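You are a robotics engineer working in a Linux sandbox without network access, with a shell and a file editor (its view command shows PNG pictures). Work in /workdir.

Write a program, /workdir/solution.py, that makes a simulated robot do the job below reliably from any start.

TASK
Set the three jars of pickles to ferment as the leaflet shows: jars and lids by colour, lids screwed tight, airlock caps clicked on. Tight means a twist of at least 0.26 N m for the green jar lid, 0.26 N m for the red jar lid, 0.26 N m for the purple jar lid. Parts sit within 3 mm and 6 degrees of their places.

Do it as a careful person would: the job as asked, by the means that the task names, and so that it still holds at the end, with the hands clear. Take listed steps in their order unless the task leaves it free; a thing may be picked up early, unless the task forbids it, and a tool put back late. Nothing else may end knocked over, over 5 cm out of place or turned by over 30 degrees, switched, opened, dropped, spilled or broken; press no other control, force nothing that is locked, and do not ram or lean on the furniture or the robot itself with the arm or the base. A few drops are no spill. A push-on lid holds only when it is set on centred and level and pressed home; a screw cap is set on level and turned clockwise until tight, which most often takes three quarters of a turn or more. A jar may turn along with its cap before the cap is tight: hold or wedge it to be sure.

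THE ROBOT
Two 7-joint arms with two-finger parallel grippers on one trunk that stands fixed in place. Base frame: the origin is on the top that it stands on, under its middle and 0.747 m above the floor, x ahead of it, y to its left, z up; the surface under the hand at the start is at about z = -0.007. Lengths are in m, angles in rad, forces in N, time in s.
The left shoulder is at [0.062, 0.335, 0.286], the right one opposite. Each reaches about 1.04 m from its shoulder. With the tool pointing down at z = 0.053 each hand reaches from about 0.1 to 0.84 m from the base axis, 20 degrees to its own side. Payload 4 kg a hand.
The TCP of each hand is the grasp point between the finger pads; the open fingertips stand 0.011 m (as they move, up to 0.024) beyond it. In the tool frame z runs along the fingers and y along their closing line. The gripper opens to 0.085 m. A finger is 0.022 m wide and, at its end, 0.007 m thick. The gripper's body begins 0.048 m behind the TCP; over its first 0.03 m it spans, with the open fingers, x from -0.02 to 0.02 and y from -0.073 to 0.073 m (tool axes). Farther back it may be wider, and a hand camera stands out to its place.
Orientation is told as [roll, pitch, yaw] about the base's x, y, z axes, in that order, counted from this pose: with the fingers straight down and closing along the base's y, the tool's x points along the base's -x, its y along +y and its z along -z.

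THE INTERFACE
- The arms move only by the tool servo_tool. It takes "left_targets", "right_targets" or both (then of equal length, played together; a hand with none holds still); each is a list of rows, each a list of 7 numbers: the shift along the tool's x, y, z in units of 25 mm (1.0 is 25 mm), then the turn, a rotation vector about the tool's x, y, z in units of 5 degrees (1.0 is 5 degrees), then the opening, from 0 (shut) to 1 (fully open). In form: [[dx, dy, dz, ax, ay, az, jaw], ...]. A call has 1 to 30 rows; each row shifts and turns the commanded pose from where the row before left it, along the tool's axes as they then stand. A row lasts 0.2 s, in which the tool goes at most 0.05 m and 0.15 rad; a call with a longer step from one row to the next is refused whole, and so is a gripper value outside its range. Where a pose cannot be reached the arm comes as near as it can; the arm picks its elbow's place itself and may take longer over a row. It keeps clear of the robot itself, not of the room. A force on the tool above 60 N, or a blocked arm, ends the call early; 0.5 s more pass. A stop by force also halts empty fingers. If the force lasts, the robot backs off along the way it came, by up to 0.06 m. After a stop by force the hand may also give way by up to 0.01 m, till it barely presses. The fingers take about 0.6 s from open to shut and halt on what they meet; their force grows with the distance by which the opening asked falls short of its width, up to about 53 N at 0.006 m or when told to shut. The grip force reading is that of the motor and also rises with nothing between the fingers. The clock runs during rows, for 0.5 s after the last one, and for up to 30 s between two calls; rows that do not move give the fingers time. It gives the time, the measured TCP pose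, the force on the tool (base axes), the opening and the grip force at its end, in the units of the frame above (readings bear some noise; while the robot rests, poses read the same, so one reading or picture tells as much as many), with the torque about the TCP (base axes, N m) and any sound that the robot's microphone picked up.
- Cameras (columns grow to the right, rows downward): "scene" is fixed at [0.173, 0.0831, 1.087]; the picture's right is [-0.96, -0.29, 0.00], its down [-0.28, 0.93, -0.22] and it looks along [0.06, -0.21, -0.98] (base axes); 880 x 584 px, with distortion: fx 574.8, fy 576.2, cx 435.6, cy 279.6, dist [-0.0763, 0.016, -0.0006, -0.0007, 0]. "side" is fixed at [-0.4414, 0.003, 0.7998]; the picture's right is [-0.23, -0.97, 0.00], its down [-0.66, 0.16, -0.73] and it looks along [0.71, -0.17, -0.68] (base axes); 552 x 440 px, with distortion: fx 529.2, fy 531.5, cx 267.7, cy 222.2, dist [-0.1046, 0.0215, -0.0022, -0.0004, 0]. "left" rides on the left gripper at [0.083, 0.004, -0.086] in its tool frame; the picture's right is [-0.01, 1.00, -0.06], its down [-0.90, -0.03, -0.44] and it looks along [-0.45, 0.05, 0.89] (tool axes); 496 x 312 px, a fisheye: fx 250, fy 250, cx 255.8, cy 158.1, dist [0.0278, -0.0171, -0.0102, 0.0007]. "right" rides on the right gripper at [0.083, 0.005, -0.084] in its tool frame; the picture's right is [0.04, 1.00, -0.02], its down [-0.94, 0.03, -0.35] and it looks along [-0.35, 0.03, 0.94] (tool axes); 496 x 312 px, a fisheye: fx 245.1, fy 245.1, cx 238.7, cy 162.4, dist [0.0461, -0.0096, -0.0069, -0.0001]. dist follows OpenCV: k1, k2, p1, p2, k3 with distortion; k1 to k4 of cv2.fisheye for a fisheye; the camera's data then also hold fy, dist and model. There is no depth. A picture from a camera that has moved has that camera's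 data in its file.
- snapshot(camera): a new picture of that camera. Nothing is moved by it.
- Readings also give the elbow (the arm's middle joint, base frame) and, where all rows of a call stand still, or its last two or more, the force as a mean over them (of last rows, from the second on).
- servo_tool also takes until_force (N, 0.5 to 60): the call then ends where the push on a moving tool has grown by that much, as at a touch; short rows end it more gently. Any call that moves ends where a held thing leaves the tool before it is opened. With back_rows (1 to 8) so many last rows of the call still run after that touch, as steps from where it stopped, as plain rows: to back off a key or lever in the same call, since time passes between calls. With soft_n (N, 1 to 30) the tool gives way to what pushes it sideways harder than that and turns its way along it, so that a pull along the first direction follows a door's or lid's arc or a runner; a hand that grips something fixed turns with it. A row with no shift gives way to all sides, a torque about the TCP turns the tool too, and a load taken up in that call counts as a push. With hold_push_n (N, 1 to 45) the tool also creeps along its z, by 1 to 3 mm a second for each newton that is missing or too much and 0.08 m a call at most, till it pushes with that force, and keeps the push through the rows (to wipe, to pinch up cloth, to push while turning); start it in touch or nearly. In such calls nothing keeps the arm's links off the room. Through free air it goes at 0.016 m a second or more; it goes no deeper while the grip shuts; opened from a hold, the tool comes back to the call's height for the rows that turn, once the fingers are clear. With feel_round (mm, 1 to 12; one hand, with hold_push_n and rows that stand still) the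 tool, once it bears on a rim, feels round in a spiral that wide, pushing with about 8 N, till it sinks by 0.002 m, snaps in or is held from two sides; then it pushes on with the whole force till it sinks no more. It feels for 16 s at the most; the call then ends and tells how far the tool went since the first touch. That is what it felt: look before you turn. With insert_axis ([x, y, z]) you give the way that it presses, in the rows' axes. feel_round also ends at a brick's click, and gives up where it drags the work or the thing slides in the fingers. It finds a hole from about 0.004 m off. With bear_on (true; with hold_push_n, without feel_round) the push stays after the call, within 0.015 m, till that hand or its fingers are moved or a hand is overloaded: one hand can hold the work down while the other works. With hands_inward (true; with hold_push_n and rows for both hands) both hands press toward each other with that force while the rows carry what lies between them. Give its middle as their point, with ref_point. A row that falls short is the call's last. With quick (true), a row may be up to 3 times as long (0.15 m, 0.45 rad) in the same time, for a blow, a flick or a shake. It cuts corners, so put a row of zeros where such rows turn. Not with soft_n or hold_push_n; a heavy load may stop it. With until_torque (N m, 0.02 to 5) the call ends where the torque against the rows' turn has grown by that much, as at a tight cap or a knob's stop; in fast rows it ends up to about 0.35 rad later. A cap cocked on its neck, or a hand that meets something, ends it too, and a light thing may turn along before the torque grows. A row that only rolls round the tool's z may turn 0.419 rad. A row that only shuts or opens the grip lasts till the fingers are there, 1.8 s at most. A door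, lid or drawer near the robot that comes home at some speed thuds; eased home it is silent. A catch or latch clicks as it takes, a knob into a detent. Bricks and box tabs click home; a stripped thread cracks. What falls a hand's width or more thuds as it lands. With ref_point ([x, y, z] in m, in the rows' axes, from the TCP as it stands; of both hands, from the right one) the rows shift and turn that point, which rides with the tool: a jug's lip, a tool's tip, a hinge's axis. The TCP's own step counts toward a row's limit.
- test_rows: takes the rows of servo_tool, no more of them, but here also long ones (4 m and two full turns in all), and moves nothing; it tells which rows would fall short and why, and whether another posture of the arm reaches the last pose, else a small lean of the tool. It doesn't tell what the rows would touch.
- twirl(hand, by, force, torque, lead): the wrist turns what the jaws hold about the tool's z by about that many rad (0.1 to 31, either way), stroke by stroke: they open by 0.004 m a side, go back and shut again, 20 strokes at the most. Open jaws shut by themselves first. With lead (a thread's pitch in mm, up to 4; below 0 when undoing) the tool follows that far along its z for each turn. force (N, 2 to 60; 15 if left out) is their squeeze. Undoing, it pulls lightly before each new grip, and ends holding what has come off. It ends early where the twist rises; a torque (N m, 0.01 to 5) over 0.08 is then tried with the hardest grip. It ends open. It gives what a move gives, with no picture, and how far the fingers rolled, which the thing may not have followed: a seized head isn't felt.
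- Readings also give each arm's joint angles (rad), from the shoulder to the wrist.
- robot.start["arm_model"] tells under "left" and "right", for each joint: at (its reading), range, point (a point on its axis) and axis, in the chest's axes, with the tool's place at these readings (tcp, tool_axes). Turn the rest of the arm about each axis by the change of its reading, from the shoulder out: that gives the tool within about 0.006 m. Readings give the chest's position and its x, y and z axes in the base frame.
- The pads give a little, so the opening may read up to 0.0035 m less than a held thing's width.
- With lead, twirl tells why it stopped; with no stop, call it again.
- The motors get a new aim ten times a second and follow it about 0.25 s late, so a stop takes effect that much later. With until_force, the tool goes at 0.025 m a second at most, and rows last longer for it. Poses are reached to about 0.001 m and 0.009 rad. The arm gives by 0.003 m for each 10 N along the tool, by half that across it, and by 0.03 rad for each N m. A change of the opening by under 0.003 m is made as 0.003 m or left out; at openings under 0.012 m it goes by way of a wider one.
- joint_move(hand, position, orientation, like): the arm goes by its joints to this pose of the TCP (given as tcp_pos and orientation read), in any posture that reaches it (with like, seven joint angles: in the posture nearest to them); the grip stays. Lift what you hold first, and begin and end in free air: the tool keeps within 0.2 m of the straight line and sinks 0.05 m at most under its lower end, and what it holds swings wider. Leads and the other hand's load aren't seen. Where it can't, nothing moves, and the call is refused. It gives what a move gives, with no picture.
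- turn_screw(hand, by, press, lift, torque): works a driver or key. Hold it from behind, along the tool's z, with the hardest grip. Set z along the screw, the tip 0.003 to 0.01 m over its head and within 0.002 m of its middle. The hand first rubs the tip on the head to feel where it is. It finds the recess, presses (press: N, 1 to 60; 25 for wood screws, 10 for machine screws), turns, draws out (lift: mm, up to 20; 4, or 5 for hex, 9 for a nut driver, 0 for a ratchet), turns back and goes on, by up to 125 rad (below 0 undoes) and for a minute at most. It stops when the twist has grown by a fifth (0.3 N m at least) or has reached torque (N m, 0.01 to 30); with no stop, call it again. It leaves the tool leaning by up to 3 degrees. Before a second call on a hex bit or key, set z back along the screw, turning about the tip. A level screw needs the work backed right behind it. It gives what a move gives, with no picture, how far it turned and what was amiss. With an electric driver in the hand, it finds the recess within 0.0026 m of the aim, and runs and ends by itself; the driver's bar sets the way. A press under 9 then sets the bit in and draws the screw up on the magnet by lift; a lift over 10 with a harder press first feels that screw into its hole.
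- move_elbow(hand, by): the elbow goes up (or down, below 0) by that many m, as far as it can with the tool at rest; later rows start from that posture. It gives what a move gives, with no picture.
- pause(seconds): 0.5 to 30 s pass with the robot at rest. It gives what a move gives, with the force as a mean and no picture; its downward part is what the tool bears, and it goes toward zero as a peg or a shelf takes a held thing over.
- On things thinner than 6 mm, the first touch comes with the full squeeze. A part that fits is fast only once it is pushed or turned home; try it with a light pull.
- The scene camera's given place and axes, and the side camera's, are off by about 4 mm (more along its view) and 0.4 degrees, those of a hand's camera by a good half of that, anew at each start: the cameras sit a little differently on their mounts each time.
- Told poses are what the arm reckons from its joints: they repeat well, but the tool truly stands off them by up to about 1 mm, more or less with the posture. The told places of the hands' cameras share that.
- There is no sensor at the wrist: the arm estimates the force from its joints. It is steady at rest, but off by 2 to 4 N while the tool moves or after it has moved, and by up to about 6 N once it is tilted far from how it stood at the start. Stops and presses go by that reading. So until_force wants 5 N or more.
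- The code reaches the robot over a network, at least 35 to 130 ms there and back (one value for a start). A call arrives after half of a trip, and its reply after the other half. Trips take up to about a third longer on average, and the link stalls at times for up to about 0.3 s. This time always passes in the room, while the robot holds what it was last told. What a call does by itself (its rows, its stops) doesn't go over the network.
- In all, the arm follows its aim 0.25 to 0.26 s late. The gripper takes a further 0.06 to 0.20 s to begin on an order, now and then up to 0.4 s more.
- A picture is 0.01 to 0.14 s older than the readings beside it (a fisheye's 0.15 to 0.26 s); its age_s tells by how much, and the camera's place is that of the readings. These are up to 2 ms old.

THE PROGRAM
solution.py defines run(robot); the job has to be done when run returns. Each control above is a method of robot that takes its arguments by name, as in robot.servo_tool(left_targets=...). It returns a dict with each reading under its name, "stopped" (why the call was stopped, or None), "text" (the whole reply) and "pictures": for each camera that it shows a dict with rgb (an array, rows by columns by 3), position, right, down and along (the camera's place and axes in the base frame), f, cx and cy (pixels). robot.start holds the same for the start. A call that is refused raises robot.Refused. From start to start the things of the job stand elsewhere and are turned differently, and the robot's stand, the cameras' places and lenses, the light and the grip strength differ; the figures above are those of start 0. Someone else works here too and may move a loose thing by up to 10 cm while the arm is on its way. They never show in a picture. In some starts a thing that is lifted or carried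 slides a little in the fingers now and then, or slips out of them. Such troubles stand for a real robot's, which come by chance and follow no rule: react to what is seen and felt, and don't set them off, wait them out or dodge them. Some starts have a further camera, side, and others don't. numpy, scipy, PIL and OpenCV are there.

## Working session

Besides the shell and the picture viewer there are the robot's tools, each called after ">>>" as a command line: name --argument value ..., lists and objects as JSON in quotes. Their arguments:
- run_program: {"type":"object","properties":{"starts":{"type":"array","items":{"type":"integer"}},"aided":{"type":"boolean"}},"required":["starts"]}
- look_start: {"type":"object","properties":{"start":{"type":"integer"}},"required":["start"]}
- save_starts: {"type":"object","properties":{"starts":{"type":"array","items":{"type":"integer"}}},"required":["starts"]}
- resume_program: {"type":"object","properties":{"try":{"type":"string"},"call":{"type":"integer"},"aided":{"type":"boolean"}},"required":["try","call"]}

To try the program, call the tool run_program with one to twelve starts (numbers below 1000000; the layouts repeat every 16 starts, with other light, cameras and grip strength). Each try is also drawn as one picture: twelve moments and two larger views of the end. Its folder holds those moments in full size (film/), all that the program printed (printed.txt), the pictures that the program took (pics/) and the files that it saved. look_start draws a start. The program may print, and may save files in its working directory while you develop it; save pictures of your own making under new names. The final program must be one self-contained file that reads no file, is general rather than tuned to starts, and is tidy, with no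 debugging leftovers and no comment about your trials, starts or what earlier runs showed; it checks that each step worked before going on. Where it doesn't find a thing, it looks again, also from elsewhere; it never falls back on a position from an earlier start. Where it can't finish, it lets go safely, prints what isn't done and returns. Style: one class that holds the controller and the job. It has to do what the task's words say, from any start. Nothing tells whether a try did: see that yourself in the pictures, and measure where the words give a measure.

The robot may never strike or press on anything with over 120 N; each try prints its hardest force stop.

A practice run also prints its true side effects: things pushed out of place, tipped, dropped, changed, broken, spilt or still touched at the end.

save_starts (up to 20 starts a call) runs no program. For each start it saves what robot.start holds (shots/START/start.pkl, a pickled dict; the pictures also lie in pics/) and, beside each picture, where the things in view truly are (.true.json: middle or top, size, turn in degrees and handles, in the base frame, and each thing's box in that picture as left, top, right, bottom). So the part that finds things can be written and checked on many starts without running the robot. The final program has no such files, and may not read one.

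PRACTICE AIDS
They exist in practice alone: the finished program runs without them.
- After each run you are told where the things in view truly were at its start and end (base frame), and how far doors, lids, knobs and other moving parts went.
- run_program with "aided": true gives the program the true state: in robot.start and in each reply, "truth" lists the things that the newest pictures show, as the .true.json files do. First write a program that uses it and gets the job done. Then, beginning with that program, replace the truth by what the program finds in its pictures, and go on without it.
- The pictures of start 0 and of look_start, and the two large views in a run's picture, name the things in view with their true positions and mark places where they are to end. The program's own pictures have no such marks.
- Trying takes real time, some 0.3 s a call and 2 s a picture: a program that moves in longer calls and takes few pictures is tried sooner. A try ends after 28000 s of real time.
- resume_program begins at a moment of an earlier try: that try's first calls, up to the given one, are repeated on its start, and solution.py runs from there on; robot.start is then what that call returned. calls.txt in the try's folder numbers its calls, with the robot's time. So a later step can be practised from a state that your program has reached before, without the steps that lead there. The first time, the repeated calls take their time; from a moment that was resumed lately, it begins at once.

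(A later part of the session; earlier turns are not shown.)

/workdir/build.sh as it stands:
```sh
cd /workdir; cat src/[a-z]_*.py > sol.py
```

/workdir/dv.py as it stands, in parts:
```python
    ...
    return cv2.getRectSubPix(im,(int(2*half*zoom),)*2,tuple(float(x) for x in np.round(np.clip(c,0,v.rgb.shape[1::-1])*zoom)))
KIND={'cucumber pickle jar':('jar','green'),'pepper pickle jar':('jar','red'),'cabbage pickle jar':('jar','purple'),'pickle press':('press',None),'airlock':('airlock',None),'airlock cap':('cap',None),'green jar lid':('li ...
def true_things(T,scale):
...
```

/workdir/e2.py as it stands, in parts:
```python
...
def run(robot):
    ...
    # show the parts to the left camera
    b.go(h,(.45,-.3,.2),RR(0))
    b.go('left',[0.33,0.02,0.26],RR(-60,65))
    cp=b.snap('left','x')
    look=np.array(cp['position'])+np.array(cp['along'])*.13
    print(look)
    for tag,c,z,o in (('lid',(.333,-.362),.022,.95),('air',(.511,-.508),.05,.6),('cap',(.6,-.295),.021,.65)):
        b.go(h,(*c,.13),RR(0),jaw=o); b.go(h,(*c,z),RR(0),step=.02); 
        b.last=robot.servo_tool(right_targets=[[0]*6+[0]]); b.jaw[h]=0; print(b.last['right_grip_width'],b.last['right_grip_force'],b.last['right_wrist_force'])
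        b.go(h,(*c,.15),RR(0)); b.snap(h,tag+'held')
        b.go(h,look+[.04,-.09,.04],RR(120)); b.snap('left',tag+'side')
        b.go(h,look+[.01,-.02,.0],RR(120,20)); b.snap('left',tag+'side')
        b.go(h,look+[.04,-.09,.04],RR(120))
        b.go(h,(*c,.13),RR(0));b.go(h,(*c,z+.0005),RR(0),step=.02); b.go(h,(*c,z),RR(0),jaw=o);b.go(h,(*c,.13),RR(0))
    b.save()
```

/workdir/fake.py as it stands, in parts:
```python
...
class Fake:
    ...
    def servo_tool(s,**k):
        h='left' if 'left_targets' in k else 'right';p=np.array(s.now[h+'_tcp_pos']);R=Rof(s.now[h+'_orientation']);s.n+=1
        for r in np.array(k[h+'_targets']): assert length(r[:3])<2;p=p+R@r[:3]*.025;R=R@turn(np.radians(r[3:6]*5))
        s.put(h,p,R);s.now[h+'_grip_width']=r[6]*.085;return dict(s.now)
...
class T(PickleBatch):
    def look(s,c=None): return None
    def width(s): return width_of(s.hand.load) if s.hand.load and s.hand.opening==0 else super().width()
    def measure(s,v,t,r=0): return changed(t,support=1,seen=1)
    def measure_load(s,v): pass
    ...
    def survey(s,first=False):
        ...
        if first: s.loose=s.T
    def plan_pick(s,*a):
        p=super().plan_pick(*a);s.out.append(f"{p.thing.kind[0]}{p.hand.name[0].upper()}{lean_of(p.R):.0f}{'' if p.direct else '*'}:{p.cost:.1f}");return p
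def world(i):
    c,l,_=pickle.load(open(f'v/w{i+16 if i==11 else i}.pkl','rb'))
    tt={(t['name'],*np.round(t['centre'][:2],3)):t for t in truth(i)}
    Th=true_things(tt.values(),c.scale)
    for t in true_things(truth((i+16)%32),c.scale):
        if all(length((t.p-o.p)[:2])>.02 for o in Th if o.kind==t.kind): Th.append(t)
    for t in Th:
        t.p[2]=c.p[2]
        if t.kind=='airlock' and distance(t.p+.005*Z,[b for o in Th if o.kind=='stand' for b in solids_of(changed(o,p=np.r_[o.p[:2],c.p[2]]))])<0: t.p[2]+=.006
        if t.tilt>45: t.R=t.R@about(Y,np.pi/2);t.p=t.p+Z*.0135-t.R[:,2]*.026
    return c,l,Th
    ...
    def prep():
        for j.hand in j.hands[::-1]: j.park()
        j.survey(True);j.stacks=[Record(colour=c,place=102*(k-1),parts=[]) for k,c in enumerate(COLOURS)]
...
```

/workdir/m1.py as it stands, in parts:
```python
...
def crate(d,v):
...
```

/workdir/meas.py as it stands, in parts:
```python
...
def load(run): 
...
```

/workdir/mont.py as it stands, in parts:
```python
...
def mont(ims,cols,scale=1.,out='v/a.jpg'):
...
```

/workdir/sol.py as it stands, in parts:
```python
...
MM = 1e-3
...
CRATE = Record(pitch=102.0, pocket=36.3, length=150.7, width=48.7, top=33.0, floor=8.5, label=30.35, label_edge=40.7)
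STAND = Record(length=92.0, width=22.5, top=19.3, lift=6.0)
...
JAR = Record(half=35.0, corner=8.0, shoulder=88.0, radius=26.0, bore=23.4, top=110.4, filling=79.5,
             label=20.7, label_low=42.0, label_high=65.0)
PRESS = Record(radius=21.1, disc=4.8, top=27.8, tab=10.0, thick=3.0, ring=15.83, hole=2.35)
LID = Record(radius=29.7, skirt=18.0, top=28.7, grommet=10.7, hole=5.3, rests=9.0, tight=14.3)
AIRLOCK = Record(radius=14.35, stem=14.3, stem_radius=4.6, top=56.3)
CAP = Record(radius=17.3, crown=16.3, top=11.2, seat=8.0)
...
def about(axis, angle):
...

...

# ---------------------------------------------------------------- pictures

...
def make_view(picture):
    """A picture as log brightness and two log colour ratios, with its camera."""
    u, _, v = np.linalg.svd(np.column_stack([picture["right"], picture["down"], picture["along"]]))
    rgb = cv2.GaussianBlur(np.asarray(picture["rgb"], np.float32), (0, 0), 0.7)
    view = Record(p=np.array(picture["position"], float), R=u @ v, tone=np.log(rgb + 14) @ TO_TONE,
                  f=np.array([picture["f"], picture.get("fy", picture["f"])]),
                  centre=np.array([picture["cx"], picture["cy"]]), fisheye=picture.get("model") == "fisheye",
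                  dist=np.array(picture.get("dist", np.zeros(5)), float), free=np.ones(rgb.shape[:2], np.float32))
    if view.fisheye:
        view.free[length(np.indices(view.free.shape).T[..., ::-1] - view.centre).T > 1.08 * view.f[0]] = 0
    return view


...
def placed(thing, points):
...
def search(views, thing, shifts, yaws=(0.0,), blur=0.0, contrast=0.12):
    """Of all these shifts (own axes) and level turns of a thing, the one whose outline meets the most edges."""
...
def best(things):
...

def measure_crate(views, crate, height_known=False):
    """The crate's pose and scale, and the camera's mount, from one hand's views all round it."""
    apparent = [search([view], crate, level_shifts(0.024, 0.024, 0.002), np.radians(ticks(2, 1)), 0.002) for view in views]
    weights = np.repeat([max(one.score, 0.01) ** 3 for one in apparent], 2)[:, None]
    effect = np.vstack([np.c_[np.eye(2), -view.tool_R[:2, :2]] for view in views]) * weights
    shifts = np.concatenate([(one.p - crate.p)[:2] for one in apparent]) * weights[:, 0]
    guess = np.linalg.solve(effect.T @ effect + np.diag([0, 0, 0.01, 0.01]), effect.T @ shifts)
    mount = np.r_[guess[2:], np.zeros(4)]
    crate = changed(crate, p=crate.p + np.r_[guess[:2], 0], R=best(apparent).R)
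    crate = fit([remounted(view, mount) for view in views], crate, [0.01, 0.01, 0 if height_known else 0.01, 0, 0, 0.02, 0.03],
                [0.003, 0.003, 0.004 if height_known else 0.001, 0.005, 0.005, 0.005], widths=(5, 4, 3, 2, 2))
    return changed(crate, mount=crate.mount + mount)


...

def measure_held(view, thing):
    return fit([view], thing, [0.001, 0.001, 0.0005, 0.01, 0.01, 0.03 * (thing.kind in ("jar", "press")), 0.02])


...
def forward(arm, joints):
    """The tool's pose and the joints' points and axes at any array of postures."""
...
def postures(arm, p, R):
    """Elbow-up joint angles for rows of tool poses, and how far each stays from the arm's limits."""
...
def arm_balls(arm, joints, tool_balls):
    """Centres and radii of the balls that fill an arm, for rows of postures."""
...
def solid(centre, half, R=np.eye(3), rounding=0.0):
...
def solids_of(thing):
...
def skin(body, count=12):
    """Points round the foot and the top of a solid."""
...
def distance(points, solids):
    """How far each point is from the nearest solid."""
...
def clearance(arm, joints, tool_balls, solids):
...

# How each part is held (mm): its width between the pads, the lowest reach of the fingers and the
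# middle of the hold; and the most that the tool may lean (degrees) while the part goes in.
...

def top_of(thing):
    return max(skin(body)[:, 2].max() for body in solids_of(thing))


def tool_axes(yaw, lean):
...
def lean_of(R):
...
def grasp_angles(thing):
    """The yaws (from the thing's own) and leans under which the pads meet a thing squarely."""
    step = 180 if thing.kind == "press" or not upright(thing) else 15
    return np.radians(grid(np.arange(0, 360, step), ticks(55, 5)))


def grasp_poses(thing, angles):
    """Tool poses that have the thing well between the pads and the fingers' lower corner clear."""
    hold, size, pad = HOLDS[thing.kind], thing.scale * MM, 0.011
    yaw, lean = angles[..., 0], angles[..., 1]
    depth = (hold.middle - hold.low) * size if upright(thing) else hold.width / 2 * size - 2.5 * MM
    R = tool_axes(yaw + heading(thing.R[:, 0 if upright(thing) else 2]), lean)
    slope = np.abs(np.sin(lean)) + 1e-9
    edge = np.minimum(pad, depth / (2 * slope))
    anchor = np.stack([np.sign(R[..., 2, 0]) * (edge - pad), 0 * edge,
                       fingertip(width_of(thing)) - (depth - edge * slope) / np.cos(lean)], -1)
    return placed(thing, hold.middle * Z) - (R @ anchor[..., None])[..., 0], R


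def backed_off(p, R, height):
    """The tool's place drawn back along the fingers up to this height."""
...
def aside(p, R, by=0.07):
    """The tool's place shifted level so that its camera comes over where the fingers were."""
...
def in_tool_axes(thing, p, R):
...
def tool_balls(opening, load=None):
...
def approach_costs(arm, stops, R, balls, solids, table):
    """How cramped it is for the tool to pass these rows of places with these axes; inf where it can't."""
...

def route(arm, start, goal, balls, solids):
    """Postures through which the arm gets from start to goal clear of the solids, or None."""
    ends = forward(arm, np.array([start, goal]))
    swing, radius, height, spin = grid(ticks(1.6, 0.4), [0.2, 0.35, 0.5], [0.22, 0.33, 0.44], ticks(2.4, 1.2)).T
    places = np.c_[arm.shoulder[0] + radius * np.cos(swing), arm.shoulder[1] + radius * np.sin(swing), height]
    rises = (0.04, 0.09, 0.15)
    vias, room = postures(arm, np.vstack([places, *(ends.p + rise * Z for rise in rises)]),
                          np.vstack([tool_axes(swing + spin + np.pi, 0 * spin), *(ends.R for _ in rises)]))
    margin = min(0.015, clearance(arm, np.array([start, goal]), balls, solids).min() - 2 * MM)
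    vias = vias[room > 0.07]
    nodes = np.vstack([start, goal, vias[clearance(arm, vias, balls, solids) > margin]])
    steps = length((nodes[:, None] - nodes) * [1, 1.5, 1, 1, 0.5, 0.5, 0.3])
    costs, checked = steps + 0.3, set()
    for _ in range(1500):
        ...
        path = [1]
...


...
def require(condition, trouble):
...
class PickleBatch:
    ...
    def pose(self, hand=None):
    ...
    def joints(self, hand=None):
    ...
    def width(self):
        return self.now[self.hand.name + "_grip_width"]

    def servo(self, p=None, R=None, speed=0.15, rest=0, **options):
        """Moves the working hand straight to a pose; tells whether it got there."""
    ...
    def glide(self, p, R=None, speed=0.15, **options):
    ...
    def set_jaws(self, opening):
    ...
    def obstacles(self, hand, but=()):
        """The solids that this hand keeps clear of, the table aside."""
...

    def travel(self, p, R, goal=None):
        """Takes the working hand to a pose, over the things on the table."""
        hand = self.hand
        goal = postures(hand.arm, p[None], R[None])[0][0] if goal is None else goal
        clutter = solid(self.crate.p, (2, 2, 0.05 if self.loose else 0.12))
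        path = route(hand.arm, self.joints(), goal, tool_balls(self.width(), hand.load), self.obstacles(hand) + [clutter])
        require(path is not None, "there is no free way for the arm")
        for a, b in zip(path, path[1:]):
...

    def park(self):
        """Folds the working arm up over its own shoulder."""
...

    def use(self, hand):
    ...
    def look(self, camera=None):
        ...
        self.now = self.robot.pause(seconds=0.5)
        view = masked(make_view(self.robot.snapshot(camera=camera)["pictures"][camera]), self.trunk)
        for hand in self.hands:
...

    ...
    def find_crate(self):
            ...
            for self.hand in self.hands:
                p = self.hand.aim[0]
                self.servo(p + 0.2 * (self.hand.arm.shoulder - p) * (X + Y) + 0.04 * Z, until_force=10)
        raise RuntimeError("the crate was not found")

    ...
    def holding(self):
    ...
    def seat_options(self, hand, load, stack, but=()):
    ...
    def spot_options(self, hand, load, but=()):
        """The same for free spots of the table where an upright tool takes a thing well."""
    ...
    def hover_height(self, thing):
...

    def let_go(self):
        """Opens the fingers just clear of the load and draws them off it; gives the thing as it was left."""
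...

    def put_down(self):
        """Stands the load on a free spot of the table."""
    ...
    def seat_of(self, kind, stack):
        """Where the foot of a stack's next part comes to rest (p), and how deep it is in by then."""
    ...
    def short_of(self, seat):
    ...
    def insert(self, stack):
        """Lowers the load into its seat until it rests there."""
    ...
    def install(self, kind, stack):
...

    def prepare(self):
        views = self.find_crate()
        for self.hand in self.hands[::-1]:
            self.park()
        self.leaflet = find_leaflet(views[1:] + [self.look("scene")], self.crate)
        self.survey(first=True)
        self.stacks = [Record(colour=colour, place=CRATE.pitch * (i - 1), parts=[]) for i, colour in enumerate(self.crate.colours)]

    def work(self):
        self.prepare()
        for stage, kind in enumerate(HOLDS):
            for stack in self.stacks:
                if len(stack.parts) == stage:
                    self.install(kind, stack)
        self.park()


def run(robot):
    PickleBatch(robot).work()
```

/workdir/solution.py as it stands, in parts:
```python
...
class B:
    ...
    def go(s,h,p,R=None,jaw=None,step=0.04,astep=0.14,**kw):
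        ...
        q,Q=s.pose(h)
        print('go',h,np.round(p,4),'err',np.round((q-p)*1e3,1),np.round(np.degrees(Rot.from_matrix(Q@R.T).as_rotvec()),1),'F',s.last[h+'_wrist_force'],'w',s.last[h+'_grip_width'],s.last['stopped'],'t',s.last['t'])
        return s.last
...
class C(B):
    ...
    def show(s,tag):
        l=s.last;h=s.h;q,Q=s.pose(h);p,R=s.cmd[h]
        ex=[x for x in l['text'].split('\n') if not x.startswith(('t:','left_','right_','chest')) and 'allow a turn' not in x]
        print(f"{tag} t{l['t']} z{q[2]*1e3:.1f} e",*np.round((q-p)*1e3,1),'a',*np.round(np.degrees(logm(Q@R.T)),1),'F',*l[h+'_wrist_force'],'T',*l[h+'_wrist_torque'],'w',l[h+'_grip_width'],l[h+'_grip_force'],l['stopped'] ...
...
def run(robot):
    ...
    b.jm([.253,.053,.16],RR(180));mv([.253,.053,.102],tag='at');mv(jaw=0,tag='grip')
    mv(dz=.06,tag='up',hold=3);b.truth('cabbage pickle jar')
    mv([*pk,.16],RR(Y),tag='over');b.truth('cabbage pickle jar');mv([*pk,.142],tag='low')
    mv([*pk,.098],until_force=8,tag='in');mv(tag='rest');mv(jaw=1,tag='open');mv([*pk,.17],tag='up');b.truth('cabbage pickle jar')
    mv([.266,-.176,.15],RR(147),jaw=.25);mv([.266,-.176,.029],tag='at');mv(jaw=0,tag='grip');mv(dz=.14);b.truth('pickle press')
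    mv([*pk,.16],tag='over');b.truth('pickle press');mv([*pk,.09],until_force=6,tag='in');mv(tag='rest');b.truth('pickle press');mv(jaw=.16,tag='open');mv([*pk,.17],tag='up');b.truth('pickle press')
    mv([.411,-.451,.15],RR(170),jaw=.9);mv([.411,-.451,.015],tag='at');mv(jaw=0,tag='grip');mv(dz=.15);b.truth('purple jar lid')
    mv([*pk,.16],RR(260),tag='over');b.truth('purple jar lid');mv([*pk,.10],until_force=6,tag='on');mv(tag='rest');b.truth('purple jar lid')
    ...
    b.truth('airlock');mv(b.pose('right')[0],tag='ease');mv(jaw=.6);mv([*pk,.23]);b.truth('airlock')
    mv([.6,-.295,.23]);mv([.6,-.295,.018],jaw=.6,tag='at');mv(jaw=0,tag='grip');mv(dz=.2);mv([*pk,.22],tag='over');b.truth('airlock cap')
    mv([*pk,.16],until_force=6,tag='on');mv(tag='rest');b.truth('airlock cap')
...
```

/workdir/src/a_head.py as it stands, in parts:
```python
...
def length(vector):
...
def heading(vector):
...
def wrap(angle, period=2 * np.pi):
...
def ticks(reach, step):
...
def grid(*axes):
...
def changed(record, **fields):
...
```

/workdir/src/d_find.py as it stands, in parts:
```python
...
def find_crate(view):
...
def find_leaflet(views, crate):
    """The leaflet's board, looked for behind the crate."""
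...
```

```bash
cd /workdir && cat > t4.py <<'EOF'
from fake import *
ims=[]
for i in (4,6,10,8,13,0):
    st=pickle.load(open(f'shots/{i}/start.pkl','rb'));j=T(Fake(st));j.crate,j.leaflet,j.loose=world(i)
    im=np.full((620,560,3),255,np.uint8);f=lambda P:np.round(np.c_[(P[:,0]+.12)*520,(.55-P[:,1])*520]).astype(np.int32)
    for b in j.obstacles(j.hands[1])[:2]+j.trunk+solids_of(j.leaflet)+[b for t in j.loose+[j.crate] for b in solids_of(t)]: cv2.polylines(im,[cv2.convexHull(f(skin(b)))],True,(0,0,0))
    for t in j.loose:
        if t.kind=='press': cv2.polylines(im,[f(placed(t,[(-25,0,0),(25,0,0)]))],False,(0,0,255),2);print(i,t.p[:2],[(round(length((t.p-h.arm.shoulder)[:2]),2),round(np.degrees(wrap(heading(t.p-h.arm.shoulder)-heading(t.R[:,0]),np.pi)))) for h in j.hands])
    ims.append(im)
mont(ims,3)
st=pickle.load(open(f'shots/15/start.pkl','rb'));j=T(Fake(st));j.crate,j.leaflet,_=world(15);h=j.hands[0]
print(h.aim[0],h.rest,[round(clearance(h.arm,h.rest[None],tool_balls(.085),[b])[0],3) for b in j.obstacles(h)])
for i in range(16):
    st=pickle.load(open(f'shots/{i}/start.pkl','rb'));print(i,st['left_tcp_pos'],st['left_joint angles'],st['right_tcp_pos'],st['right_joint angles'])
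EOF
python3 t4.py | sed 's/np.float64//g'
```

```text
4 [ 0.077 -0.212] [((0.54), -3), ((0.12), -13)]
4 [0.118 0.067] [((0.27), -75), ((0.4), 85)]
4 [ 0.157 -0.203] [((0.54), -22), ((0.16), -69)]
6 [ 0.26  -0.185] [((0.55), 51), ((0.25), -24)]
6 [ 0.692 -0.208] [((0.83), 10), ((0.64), 61)]
6 [ 0.545 -0.059] [((0.62), -44), ((0.56), 24)]
10 [ 0.195 -0.142] [((0.49), 68), ((0.23), 16)]
10 [ 0.386 -0.314] [((0.72), -1), ((0.33), 65)]
10 [ 0.286 -0.192] [((0.57), -69), ((0.26), 29)]
8 [ 0.559 -0.47 ] [((0.94), 78), ((0.52), -60)]
8 [ 0.142 -0.056] [((0.39), 56), ((0.29), 27)]
8 [ 0.397 -0.437] [((0.84), -80), ((0.35), -32)]
13 [ 0.116 -0.141] [((0.47), -34), ((0.2), -58)]
13 [ 0.203 -0.374] [((0.72), 31), ((0.15), -87)]
13 [ 0.365 -0.215] [((0.62), -69), ((0.33), 13)]
0 [ 0.412 -0.052] [((0.52), 63), ((0.45), -32)]
0 [ 0.266 -0.176] [((0.55), -35), ((0.26), 70)]
0 [ 0.436 -0.303] [((0.74), -15), ((0.38), 48)]
[0.55  0.364 0.267] [ 0.489  0.585  0.97   1.405 -0.483  1.401 -2.66 ] [(0.017), (0.418), (0.352), (0.191), (0.203), (0.265), (0.223), (0.392), (0.34), (0.271), (0.285), (0.049), (0.509), (0.003), (0.117), (0.292), (0.331)]
0 [0.4559, 0.0595, 0.2706] [0.337, 0.471, -0.412, 1.405, 0.19, 1.304, 2.382] [0.4515, -0.4352, 0.2399] [0.503, 0.44, 1.098, 1.756, -0.419, 1.206, -2.429]
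1 [0.4465, 0.1087, 0.329] [0.199, 0.365, -0.473, 1.381, 0.164, 1.435, 2.475] [0.4602, -0.2897, 0.272] [-0.749, 0.738, -1.538, 1.644, 0.742, 1.492, 2.293]
2 [0.4293, 0.164, 0.3192] [-0.29, 0.394, -1.025, 1.525, 0.337, 1.41, 2.386] [0.4861, -0.2421, 0.2967] [-0.363, 0.44, -0.855, 1.489, 0.335, 1.365, 2.63]
3 [0.4482, 0.1028, 0.265] [0.126, 0.44, -0.602, 1.517, 0.257, 1.264, 2.381] [0.4838, -0.2479, 0.3256] [-0.513, 0.524, -1.168, 1.424, 0.48, 1.503, 2.508]
4 [0.376, 0.0075, 0.272] [0.766, 0.372, -0.038, 1.513, 0.014, 1.258, 2.337] [0.4905, -0.4167, 0.3167] [0.583, 0.527, 1.292, 1.475, -0.504, 1.515, -2.443]
5 [0.3887, 0.2454, 0.3453] [-0.19, 0.093, -0.482, 1.651, 0.044, 1.408, 2.845] [0.4429, -0.1221, 0.286] [0.108, 0.38, -0.555, 1.518, 0.204, 1.302, 2.456]
6 [0.4694, 0.3507, 0.3341] [0.199, 0.241, 0.333, 1.503, -0.08, 1.412, -3.004] [0.4424, -0.1257, 0.2847] [0.068, 0.386, -0.606, 1.527, 0.223, 1.299, 2.44]
7 [0.4993, 0.2157, 0.2918] [-0.377, 0.571, -1.072, 1.436, 0.501, 1.426, 2.44] [0.5071, -0.1963, 0.2529] [-0.25, 0.571, -0.887, 1.48, 0.447, 1.302, 2.461]
8 [0.3747, 0.0331, 0.2685] [0.667, 0.335, -0.119, 1.581, 0.04, 1.225, 2.351] [0.281, -0.7397, 0.2838] [-1.171, 0.4, -0.138, 1.433, 0.056, 1.311, -2.114]
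9 [0.479, 0.2557, 0.3018] [-0.36, 0.389, -0.771, 1.51, 0.272, 1.354, 2.709] [0.4424, -0.1262, 0.3057] [-0.01, 0.396, -0.735, 1.475, 0.269, 1.372, 2.402]
10 [0.4536, -0.0732, 0.3501] [0.546, 0.716, -0.679, 0.799, 0.431, 1.733, 2.121] [0.4036, -0.4998, 0.3221] [0.222, 0.218, 0.857, 1.63, -0.168, 1.367, -2.482]
11 [0.443, 0.1233, 0.2868] [0.042, 0.398, -0.656, 1.517, 0.248, 1.312, 2.417] [0.4696, -0.2728, 0.3437] [-0.635, 0.506, -1.267, 1.431, 0.48, 1.55, 2.541]
12 [0.5396, 0.0636, 0.2892] [0.307, 0.632, -0.403, 1.075, 0.236, 1.477, 2.48] [0.5198, -0.4456, 0.2692] [0.293, 0.515, 0.878, 1.461, -0.398, 1.351, -2.534]
13 [0.4901, 0.237, 0.3006] [-0.48, 0.567, -1.168, 1.461, 0.522, 1.45, 2.45] [0.4344, -0.1504, 0.2543] [-0.009, 0.372, -0.627, 1.653, 0.232, 1.19, 2.47]
14 [0.5137, 0.3598, 0.2941] [0.534, 0.459, 0.939, 1.477, -0.372, 1.393, -2.723] [0.452, -0.085, 0.2433] [0.271, 0.457, -0.431, 1.524, 0.199, 1.204, 2.407]
15 [0.5497, 0.3636, 0.2673] [0.489, 0.585, 0.97, 1.405, -0.483, 1.401, -2.66] [0.4554, -0.0641, 0.2806] [0.396, 0.442, -0.298, 1.398, 0.129, 1.319, 2.44]
```

View /workdir/v/a.jpg

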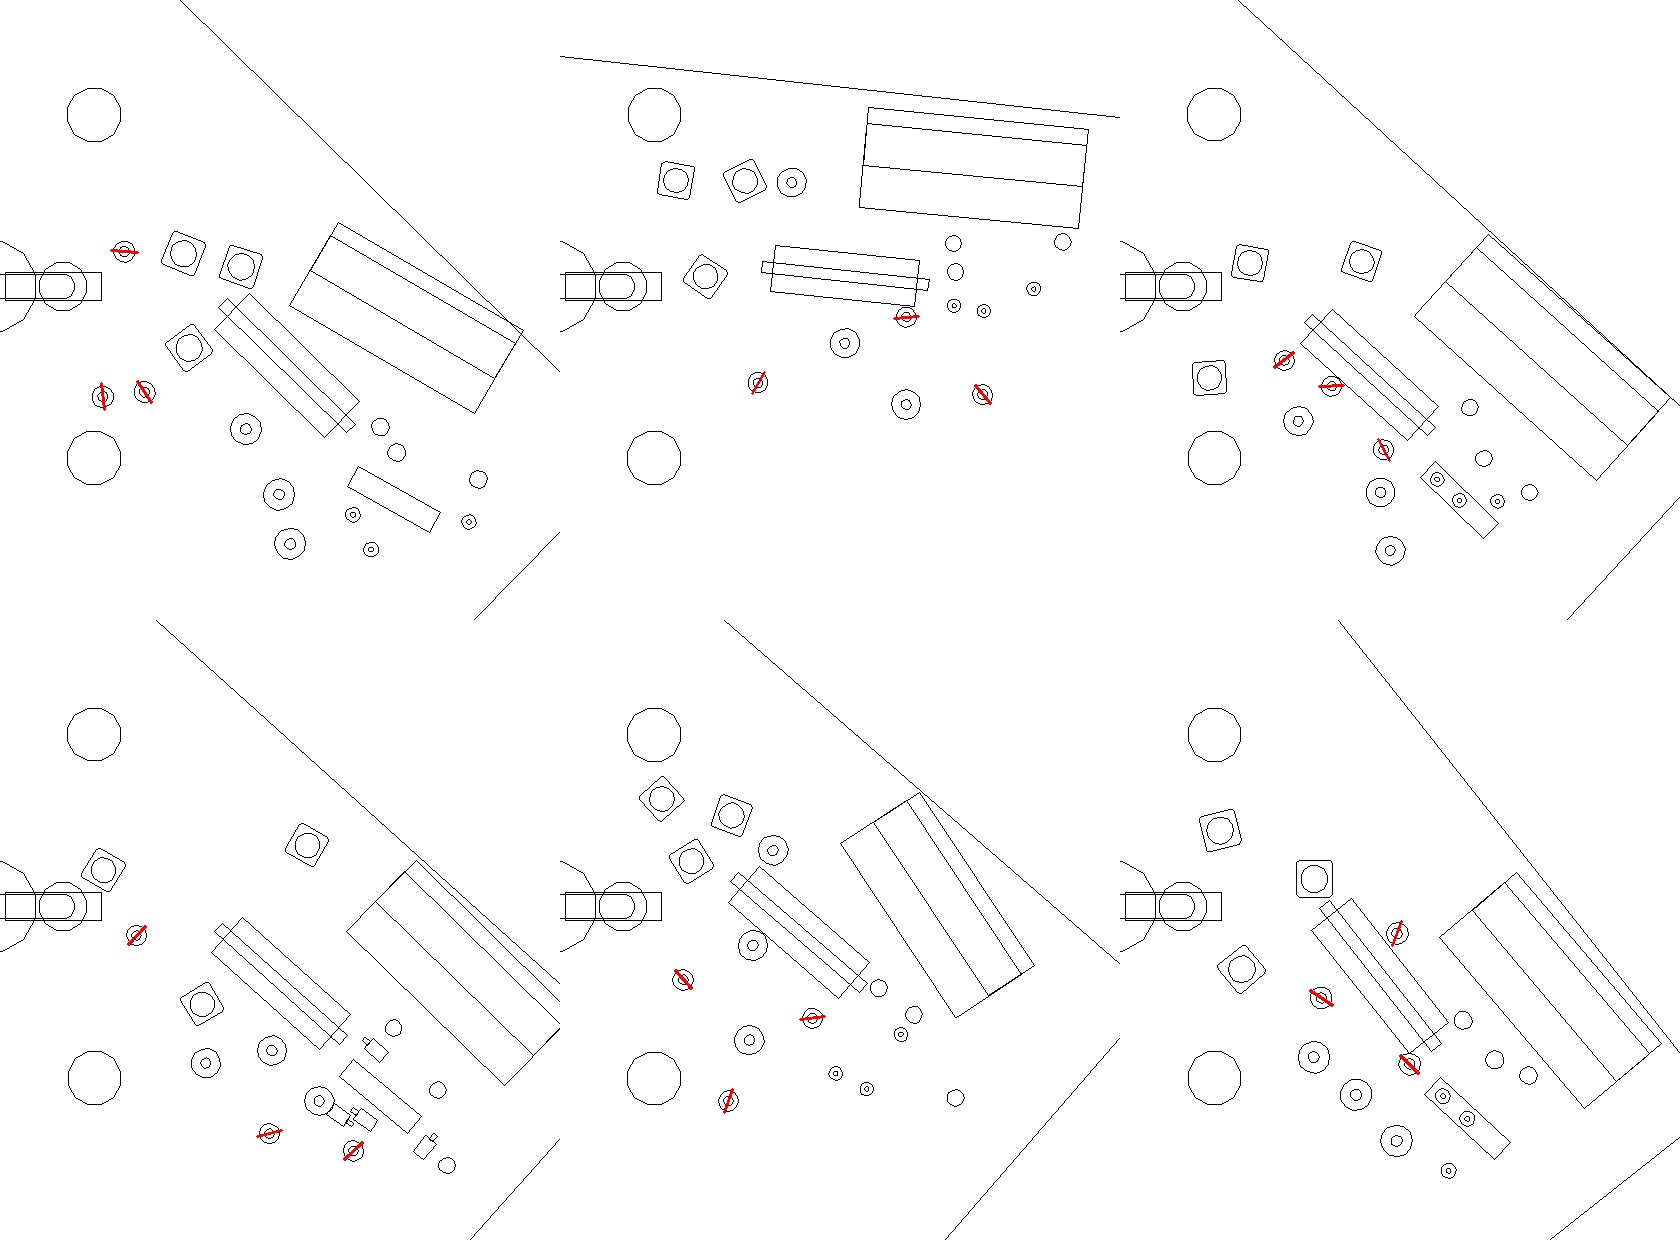

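```bash
cd /workdir && cat > ed.py <<'EOF'
def sub(f,a,b,n=1):
    f='/workdir/src/'+f+'.py' if '.' not in f else f
    s=open(f).read();assert s.count(a)>=1 and (n==0 or s.count(a)==n),(f,s.count(a),a);open(f,'w').write(s.replace(a,b))
def cut(f,a,b,new):
    f='/workdir/src/'+f+'.py' if '.' not in f else f
    s=open(f).read();i=s.index(a);j=s.index(b,i+1) if b else len(s);open(f,'w').write(s[:i]+new+s[j:])
EOF
python3 - <<'EOF'
from ed import *
cut('f_plan','# How each part','def top_of','''# The ways to hold each part: its width between the pads, the lowest reach of the fingers and the middle
# of the hold (mm); the hand's yaws from the part's own, and its greatest lean as the part goes in (degrees).
ALL_ROUND = range(0, 360, 15)
HOLDS = {"jar": [Record(width=52.0, low=93.0, middle=102.0, yaws=ALL_ROUND, lean=21)],
         "press": [Record(width=6.0, low=11.0, middle=21.0, yaws=(0, 180), lean=6),
                   Record(width=20.0, low=11.0, middle=21.0, yaws=(90, 270), lean=-1)],
         "lid": [Record(width=60.8, low=3.5, middle=13.0, yaws=ALL_ROUND, lean=4)],
         "airlock": [Record(width=28.6, low=25.0, middle=38.0, yaws=ALL_ROUND, lean=56)],
         "cap": [Record(width=34.6, low=2.0, middle=8.5, yaws=ALL_ROUND, lean=16)]}
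HOVER = 0.08


def upright(thing):
    return thing.R[2, 2] > 0.9


def width_of(thing):
    return thing.hold.width * thing.scale * MM


''')
cut('f_plan','    step = 180 if','def grasp_poses','''    return np.radians(grid(thing.hold.yaws if upright(thing) else (0, 180), ticks(55, 5)))


''')
sub('f_plan','HOLDS[thing.kind], thing.scale','thing.hold, thing.scale')
cut('g_job','    def plan_pick','    def let_go','''    def grasp_options(self, thing, solids_for):
        """The holds by which either hand can take a thing among the solids that solids_for(hand) gives."""
        options = []
        for hand, hold, spare in itertools.product(self.hands, HOLDS[thing.kind], (0.018, 0.009)):
            held = changed(thing, hold=hold)
            angles = grasp_angles(held)
            p, R = grasp_poses(held, angles)
            hover, opening = backed_off(p, R, self.hover_height(thing)), width_of(held) + spare
            costs = approach_costs(hand.arm, np.linspace(p, hover, 4), R, tool_balls(opening), solids_for(hand),
                                   self.crate.p[2])
            costs += (0.3 * (angles[:, 1] != 0) + 3 * angles[:, 1] ** 2 + 0.5 * (spare < 0.01) + 0.3 * (hand is not self.hand)
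                      + (hold.lean < 0) + (thing.kind == "jar") * np.abs(wrap(angles[:, 0], np.pi / 2)))
            options += [Record(cost=costs[i], thing=thing, hand=hand, opening=opening, angles=angles[i], hover=hover[i],
                               R=R[i], load=in_tool_axes(held, p[i], R[i]))
                        for i in np.argsort(costs)[:40] if np.isfinite(costs[i])]
        return options

    def plan_pick(self, things, stack=None):
        """The easiest hold of any of these things that leads to the stack, or else to a better spot."""
        options = [option for thing in things
                   for option in self.grasp_options(thing, lambda hand: self.obstacles(hand, [thing]))]
        choice = Record(cost=np.inf)
        for option in sorted(options, key=lambda one: one.cost):
            hand, load, but = option.hand, option.load, [option.thing]
            onward = detour = np.inf
            if stack and lean_of(load.R) <= load.hold.lean and option.cost + 0.2 < choice.cost:
                onward = (lean_of(load.R) / 30) ** 2 + self.seat_options(hand, load, stack, but)[0].min()
            if onward > 5 and option.cost + 5.2 < choice.cost:
                detour = 5 + 10 * (load.kind == "airlock") + self.spot_options(hand, load, but)[0].min()
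            if option.cost + min(onward, detour) < choice.cost:
                choice = changed(option, cost=option.cost + min(onward, detour), direct=onward < detour)
        require(np.isfinite(choice.cost), "no hand can take it")
        return choice

    def pick(self, plan):
        self.use(plan.hand)
        hand, thing = self.hand, plan.thing
        self.set_jaws(plan.opening)
        shifts = np.array([-0.04, -0.02, 0.04, 0] if thing.kind == "jar" else [0.06, 0.03, -0.03, 0])
        lookouts = aside(plan.hover, plan.R, shifts[:, None])
        costs = approach_costs(hand.arm, np.linspace(lookouts, plan.hover, 3), np.tile(plan.R, (4, 1, 1)),
                               tool_balls(plan.opening), self.obstacles(hand), self.crate.p[2])
        self.travel(lookouts[(costs + np.arange(4)).argmin()], plan.R)
        views = [self.look()]
        self.glide(plan.hover, plan.R)
        views.append(self.look())
        seen = changed(self.measure(views, thing), hold=plan.load.hold)
        require(seen.support > 0.6, f"the {thing.kind} is not where it was")
        p, R = grasp_poses(seen, plan.angles)
        hover = backed_off(p, R, plan.hover[2])
        self.glide(backed_off(p, R, hover[2] - 0.01), R)
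        self.glide(p, R, until_force=7)
        self.set_jaws(0)
        hand.load = in_tool_axes(seen, *self.pose())
        hand.load.p[1] = 0
        require(self.holding(), f"the fingers did not close on the {thing.kind}")
        self.loose = [other for other in self.loose if other is not thing]
        self.measure_load(self.look())
        lift = (0.02 if thing.kind == "airlock" else 0.006) * Z
        self.glide(p + lift, speed=0.05)
        self.glide(hover + lift, speed=0.1)
        self.measure_load(self.look())

''')
sub('g_job','''        clutter = solid(self.crate.p, (2, 2, 0.05 if self.loose else 0.12))
        path = route(hand.arm, self.joints(), goal, tool_balls(self.width(), hand.load), self.obstacles(hand) + [clutter])
''','''        path = route(hand.arm, self.joints(), goal, tool_balls(self.width(), hand.load), self.obstacles(hand),
                     self.crate.p[2] + (0.065 if self.loose else 0.135))
''')
sub('g_job','''p, R, goal=None):''','''p, R):''')
sub('g_job',''' if goal is None else goal''','')
cut('f_plan','def route',None,'''def route(arm, start, goal, balls, solids, floor):
    """Postures through which the arm gets from start to goal, clear of the solids and over the floor, or None."""
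    ends = forward(arm, np.array([start, goal]))
    swing, radius, height, spin = grid(ticks(1.6, 0.4), [0.2, 0.35, 0.5], [0.22, 0.33, 0.44], ticks(2.4, 1.2)).T
    places = np.c_[arm.shoulder[0] + radius * np.cos(swing), arm.shoulder[1] + radius * np.sin(swing), height]
    exits = [ends.p + rise * way for rise in (0.04, 0.09, 0.15) for way in (Z, -ends.R[:, :, 2], Z + X / 2)]
    vias, room = postures(arm, np.vstack([places, *exits]),
                          np.vstack([tool_axes(swing + spin + np.pi, 0 * spin), *(ends.R for _ in exits)]))

    def margins(joints):
        centres, radii = arm_balls(arm, joints, balls)
        return np.c_[(distance(centres, solids) - radii).min(1), (centres[..., 2] - radii).min(1)]

    nodes = np.vstack([start, goal, vias[room > 0.07]])
    wanted = np.minimum(margins(nodes) - [2 * MM, 5 * MM], [0.018, floor])
    usable = (wanted >= wanted[:2].min(0)).all(1)
    nodes, wanted = nodes[usable], wanted[usable]
    steps = length((nodes[:, None] - nodes) * [1, 1.5, 1, 1, 0.5, 0.5, 0.3])
    costs, checked = steps + 0.3, set()
    for _ in range(1500):
        before = dijkstra(costs, indices=0, return_predecessors=True)[1]
        path = [1]
        while path[0] > 0:
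            path.insert(0, before[path[0]])
        if path[0] < 0:
            break
        for a, b in set(zip(path, path[1:])) - checked:
            share = np.linspace(0, 1, 4 + int(steps[a, b] / 0.03))[:, None]
            gain = np.maximum(steps[a, b] * share - 0.1, 0) * [0.04, 0.2]
            needed = np.minimum(np.minimum(wanted[a] + gain, wanted[b] + gain[::-1]), [0.018, floor])
            if (margins(nodes[a] + share * (nodes[b] - nodes[a])) < needed).any():
                costs[a, b] = 0
            checked.add((a, b))
        if all(costs[a, b] for a, b in zip(path, path[1:])):
            return nodes[path]
    return None
''')
cut('g_job','    def prepare','def run(','''    def prepare(self):
        views = self.find_crate()
        for self.hand in self.hands:
            self.draw_back(-0.04 * self.crate.R[:, 1])
        for self.hand in self.hands[::-1]:
            self.park()
        self.leaflet = find_leaflet(views[1:] + [self.look("scene")], self.crate)
        self.survey(first=True)
        self.stacks = [Record(colour=colour, place=CRATE.pitch * (i - 1), parts=[]) for i, colour in enumerate(self.crate.colours)]

    def make_room(self):
        """Moves those parts away from the crate that the jars would box in."""
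        jars = [thing for thing in self.loose if thing.kind == "jar"]
        filled = [body for stack in self.stacks
                  for body in solids_of(changed(self.crate, kind="jar", p=self.seat_of("jar", stack).p))]
        for thing in list(self.loose):
            if thing.kind in ("jar", "stand") or distance(thing.p, filled) > 0.08:
                continue
            now, later = (min([option.cost for option in self.grasp_options(thing, solids_for)], default=np.inf)
                          for solids_for in (lambda hand: self.obstacles(hand, [thing]),
                                             lambda hand: self.obstacles(hand, [thing, *jars]) + filled))
            if later > max(now + 0.5, 2.5):
                self.pick(self.plan_pick([thing]))
                self.put_down()

    def work(self):
        self.prepare()
        for stage, kind in enumerate(HOLDS):
            for stack in self.stacks:
                if kind == "jar":
                    self.make_room()
                if len(stack.parts) == stage:
                    self.install(kind, stack)
        self.park()


''')
sub('g_job','''                p = self.hand.aim[0]
                self.servo(p + 0.2 * (self.hand.arm.shoulder - p) * (X + Y) + 0.04 * Z, until_force=10)
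''','''                self.draw_back(0)
''')
sub('g_job','''    def park(self):''','''    def draw_back(self, shift):
        hand = self.hand
        self.servo(hand.aim[0] + 0.2 * (hand.arm.shoulder - hand.aim[0]) * (X + Y) + 0.04 * Z + shift, speed=0.08)
        hand.rest = self.joints()

    def park(self):''')
sub('fake.py',"        for j.hand in j.hands[::-1]","        for j.hand in j.hands: j.draw_back(-.04*j.crate.R[:,1])\n        for j.hand in j.hands[::-1]")
sub('fake.py',">.02 for o in Th",">.03 for o in Th")
EOF
sh build.sh;export OMP_NUM_THREADS=1; python3 fake.py 0 2 3 4 5 6 7 > o1 2>&1 & python3 fake.py $(seq 8 15) > o2 2>&1; wait; cat o1 o2 | sed 's/cal.*sv[0-9] j/j/' | uniq -c
```

```text
      1 0 16 9s 221 91 jL0:0.4 jR0:0.5 jR0:0.1 pL0:0.5 pL5:1.8 pR0:3.0 lR20*:6.0 lR0:0.2 lR0:0.5 lR0:0.1 aR0:0.1 aR0:0.2 aR0:0.3 cR0:0.1 cR0:0.2 cR10:0.7
      1 2 16 7s 211 82 jR0:0.1 jR0:0.2 jR0:0.1 pR0:0.1 pR0:0.6 pL0:0.7 lL0:0.1 lR0:0.4 lR0:0.3 aR0:0.1 aR0:0.3 aR0:0.3 cR0:0.1 cR0:0.1 cR0:1.1
      1 3 16 9s 211 82 jR10:0.6 jR0:0.1 jR0:0.1 pR0:0.1 pL0:0.6 pL5:1.4 lL0:0.2 lR0:0.7 lR0:0.1 aR0:0.3 aR0:0.3 aR10:0.6 cR0:0.1 cR0:0.2 cR0:0.6
      1 4 16 7s 221 96 jR0:0.1 jR0:0.1 jR0:0.1 pL5:0.9 pR5:1.5 pL30*:7.2 pR0:0.4 lR0:0.1 lR0:0.3 lR0:0.1 aR0:0.1 aR0:0.2 aR10:0.7 cR0:0.2 cR0:0.2 cR10:0.6
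      1 5 15 9s 221 98 jR0:0.2 jR0:0.2 jL0:0.5 pL0:0.2 pL0:0.2 pL0:0.6 lL0:0.1 lL0:0.1 lR15*:6.1 lR0:0.2 aR0:0.2 aR25:1.9 aR25:1.9 cL0:0.4 cL10:0.6 cL15:1.1
      1    !! room [-0.016] [[0.072 0.025 0.    1.618 0.    1.498 3.07 ]]
      1 6 15 7s 231 94 jR0:0.2 jR15:1.3 jR0:0.4 pR0:0.1 pL0:0.5 pL5*:7.4 pL0:0.2 lL0:0.1 lL0:0.3 lR0:0.4 aR0:0.2 aR0:0.3 aR15:1.2 cR0:0.3 cL0:0.5 cR45*:8.4 cR0:0.1
      1 7 16 6s 211 79 jR0:0.1 jR10:1.0 jR0:0.1 pR0:0.2 pR0:0.3 pR5:2.7 lR0:0.2 lL0:0.5 lR0:0.4 aR0:0.1 aR0:0.1 aR0:0.2 cR0:0.1 cR0:0.2 cR0:0.2
      1 8 17 8s 221 91 jR0:0.1 jR0:0.4 jR0:0.3 pR0:0.1 pR0:0.3 pR5:0.7 lR0:0.2 lR0:0.2 lL0:1.0 aR45:5.3 aL50:6.1 aR20*:16.8 aR0:0.1 cR0:0.1 cR0:0.1 cR0:0.3
      1 9 15 8s 211 87 jR0:0.3 jR10:0.6 jR0:0.1 pR0:0.2 pL0:0.5 pL0:0.2 lL0:0.1 lR0:0.4 lR0:0.2 aR10:0.7 aL10:0.9 aL15:1.3 cL10:0.6 cL15:1.1 cL15:2.7
      1 press for the purple jar: there is no free way for the arm
      1 10 16 10s 234 104 jR0:0.2 jR0:0.1 jL0:0.7 pL0:0.3 pR5:1.5 pL25*:8.3 sv2 sv6 pR0:0.1 lR0:0.1 lL15*:6.0 lL0:0.2 lR0:0.4 aR0:0.2 aR0:0.3 aR0:0.3 cR0:0.1 cR0:0.1 cR0:0.2
      1    !! room [-0.03] [[ 0.057 -0.032  0.     1.645 -0.     1.529  3.084]]
      1 11 16 8s 221 87 jR0:0.5 jR0:0.1 jR0:0.1 pR0:0.1 pL0:0.5 pL5:0.7 lR0:0.5 lR20*:5.9 lR0:0.1 lL0:0.5 aL0:0.5 aR0:0.5 aR0:0.3 cR0:0.1 cR0:0.1 cR0:0.3
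      1 12 16 7s 221 84 jR0:0.2 jR5:0.6 jR0:0.2 pR0:0.1 pR0:0.3 pL15*:6.0 pL0:0.3 lL0:0.6 lL0:0.3 lR0:0.9 aR0:0.1 aR0:0.3 aR0:0.3 cR0:0.1 cR0:0.1 cR0:0.4
      1 13 15 11s 231 91 jR20:1.7 jR0:0.2 jR0:0.1 pR0:0.2 pL0:0.6 pL30*:6.9 pR0:0.8 lR0:1.4 lR0:0.2 lR20*:5.9 lR0:0.1 aR0:0.1 aR0:0.1 aR0:0.2 cR0:0.1 cR0:0.1 cR10:0.7
      1    !! room [-0.043] [[0.045 0.13  0.    1.631 0.    1.38  3.097]]
      1 14 15 8s 211 84 jR0:0.3 jR5:0.5 jR0:0.2 pR0:0.2 pL0:0.5 pL5:0.7 lL0:0.1 lR0:0.4 lR0:0.2 aR0:0.2 aL0:0.5 aL15:1.0 cL0:0.2 cL0:0.3 cL10:0.6
      1    !! room [-0.055] [[ 0.03   0.218  0.     1.609 -0.004  1.314  3.11 ]]
      1 15 15 8s 211 97 jR0:0.3 jR0:0.1 jR0:0.6 pR0:0.1 pR0:0.2 pL0:0.5 lR0:0.4 lR0:0.5 lL0:0.6 aL0:0.3 aL10:0.7 aL20:1.4 cL0:0.2 cL0:0.2 cL15:1.1
```

```bash
cd /workdir && cat > dev.py <<'EOF'


# ---- development wrapper
import pickle, sys, traceback, time
np.set_printoptions(precision=1, suppress=True, linewidth=200)
KIND={'cucumber pickle jar':('jar','green'),'pepper pickle jar':('jar','red'),'cabbage pickle jar':('jar','purple'),'pickle press':('press',None),'airlock':('airlock',None),'airlock cap':('cap',None),'green jar lid':('lid','green'),'red jar lid':('lid','red'),'purple jar lid':('lid','purple'),'airlock stand':('stand',None)}
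SH=dict(jar=JAR,press=PRESS,airlock=AIRLOCK,cap=CAP,lid=LID,stand=STAND,crate=CRATE)
TR=[];VIEWS=[];EV=[]
_print=print
def print(*a): TR.append('!! '+' '.join(map(str,a)));_print(*a)
def tr(*a): TR.append(' '.join(map(str,a)))
class Spy:
    def __init__(s,r): s.r=r;s.start=r.start;s.Refused=r.Refused;s.n=0
    def __getattr__(s,name):
        def f(**k):
            try: x=getattr(s.r,name)(**k)
            except s.Refused as e: tr('REFUSED',name,e,{a:np.round(b,3).tolist() for a,b in k.items() if a in('position','like')});raise
            s.n+=1
            if name=='snapshot': s.snap=x;return x
            if name=='test_rows': tr(s.n,name,x['text'][:300]);return x
            h=k.get('hand') or ('left' if 'left_targets' in k else 'right' if 'right_targets' in k else s.job.hand.name)
            ex=[l.split('; the commanded')[0][:220] for l in x['text'].split('\n') if not l.startswith(('t:','left_','right_','chest','stopped:')) and 'allow a turn' not in l]
            if name!='pause' or ex: tr(f"  {s.n} t{x['t']} {name[:5]} {h[0]}",np.array(x[h+'_tcp_pos'])*1e3,'F',np.array(x[h+'_wrist_force']),'w%.1f'%(x[h+'_grip_width']*1e3),*[f'{a}={b}' for a,b in k.items() if np.isscalar(b) and a!='hand'],*(['dq%.2f'%np.abs(np.subtract(k['like'],x[h+'_joint angles'])).max()] if 'like' in k else []),*ex)
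            return x
        return f
def desc(t,truth=None):
    c=placed(t,SH[t.kind].top/2*Z);s=f"{t.kind} {c*1e3} tilt{np.degrees(t.R[:2,2])} yaw{np.degrees(heading(t.R[:,0])):.1f} sc{getattr(t,'apparent',t.scale):.3f} su{getattr(t,'support',0):.2f} se{getattr(t,'seen',0):.2f}"
    T=[x for x in truth or [] if KIND.get(x['name'],[0])[0]==t.kind]
    if T: x=min(T,key=lambda x:length(x['centre']-c));s+=f" | err{(c-x['centre'])*1e3} tilt{x['tilt']} yaw{x['yaw']}"
    return s
def logged(name):
    g=globals()[name]
    def f(views,thing,*a,**k):
        r=g(views,thing,*a,**k);vs=views if isinstance(views,list) else [views]
        EV.append((name,sys._getframe(2).f_code.co_name,[(v.id,np.packbits(v.free>0)) for v in vs],thing,a,r))
        tr('   ',name,len(EV)-1,[v.id for v in vs],desc(r,VIEWS[vs[-1].id]['truth']),'moved',(r.p-thing.p)*1e3,*(['mount',r.mount*1e3] if name=='measure_crate' else []));return r
    globals()[name]=f
for n in('measure','measure_held','measure_crate'): logged(n)
class Dev(PickleBatch):
    def look(s,camera=None):
        v=super().look(camera);c=camera or s.hand.name;x=s.robot.snap;v.id=len(VIEWS)
        VIEWS.append(dict(view={k:a for k,a in vars(v).items() if k not in('tone','free')},free=np.packbits(v.free>0),png=cv2.imencode('.png',x['pictures'][c]['rgb'])[1],truth=x.get('truth'),cam=c,tag=sys._getframe(1).f_code.co_name,pose=s.pose(),mount=s.hand.mount,call=s.robot.n))
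        return v
    def detect(s,views,*a):
        EV.append(('detect',[(v.id,v.p,v.R) for v in views],s.crate,s.leaflet,pickle.loads(pickle.dumps(s.stacks))))
        if not TRUTH: out=super().detect(views,*a)
        else:
          out=[]
          for v in views[::-1]:
            for t in VIEWS[v.id]['truth'] or []:
                if t['name'] not in KIND: continue
                k,c=KIND[t['name']];R=about(Z,np.radians(t['yaw']));H=SH[k].top*s.crate.scale*MM
                if t['centre'][2]>.075 or distance(np.array(t['centre'])*[1,1,0],solids_of(s.crate)[:1])<0: continue
                if any(o.kind==k and length(placed(o,SH[k].top/2*Z)-t['centre'])<.02 for o in out): continue
                o=Record(kind=k,colour=c,p=t['centre']-H/2*Z,R=R,scale=s.crate.scale)
                if t['tilt']>45: o=best(search(views,changed(o,R=Q,p=t['centre']-H/2*Q[:,2]),np.zeros((1,3))) for Q in about(Z,np.radians(np.arange(0,360,5)))@about(Y,np.pi/2))
                else: o.p[2]=s.crate.p[2]+STAND.lift*s.crate.scale*MM*(o.p[2]-s.crate.p[2]>.003)
                out.append(o)
        for o in out: tr('    found',o.colour,desc(o,[t for v in views for t in VIEWS[v.id]['truth'] or []]))
        return out
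    def pick(s,p):
        tr('PICK',p.thing.kind,p.thing.colour,p.thing.p*1e3,p.hand.name,np.degrees(p.angles),'cost%.1f'%p.cost,'direct' if p.direct else 'DETOUR');return super().pick(p)
    def lower(s,seat,*a,**k):
        r=super().lower(seat,*a,**k);tr('    short %.1f of %.1f'%(s.short_of(seat)*1e3,seat.depth*1e3));return r
def run(robot):
    spy=Spy(robot);job=spy.job=Dev(spy);t=time.process_time()
    try: job.work()
    except Exception: print(traceback.format_exc()[-900:])
    finally:
        open('trace.txt','w').write('\n'.join(TR)+'\n');pickle.dump((VIEWS,EV),open('log.pkl','wb'))
        _print('parts',[len(k.parts) for k in job.stacks],'calls',spy.n,'pics',len(VIEWS),'cpu %.0f'%(time.process_time()-t))
EOF
cat > mk.sh <<'EOF'
cd /workdir; sh build.sh; (cat sol.py; echo "TRUTH=$1"; cat dev.py $2) > solution.py; python3 -c "import solution"
EOF
sh mk.sh 1
```

```text
(no output)
```

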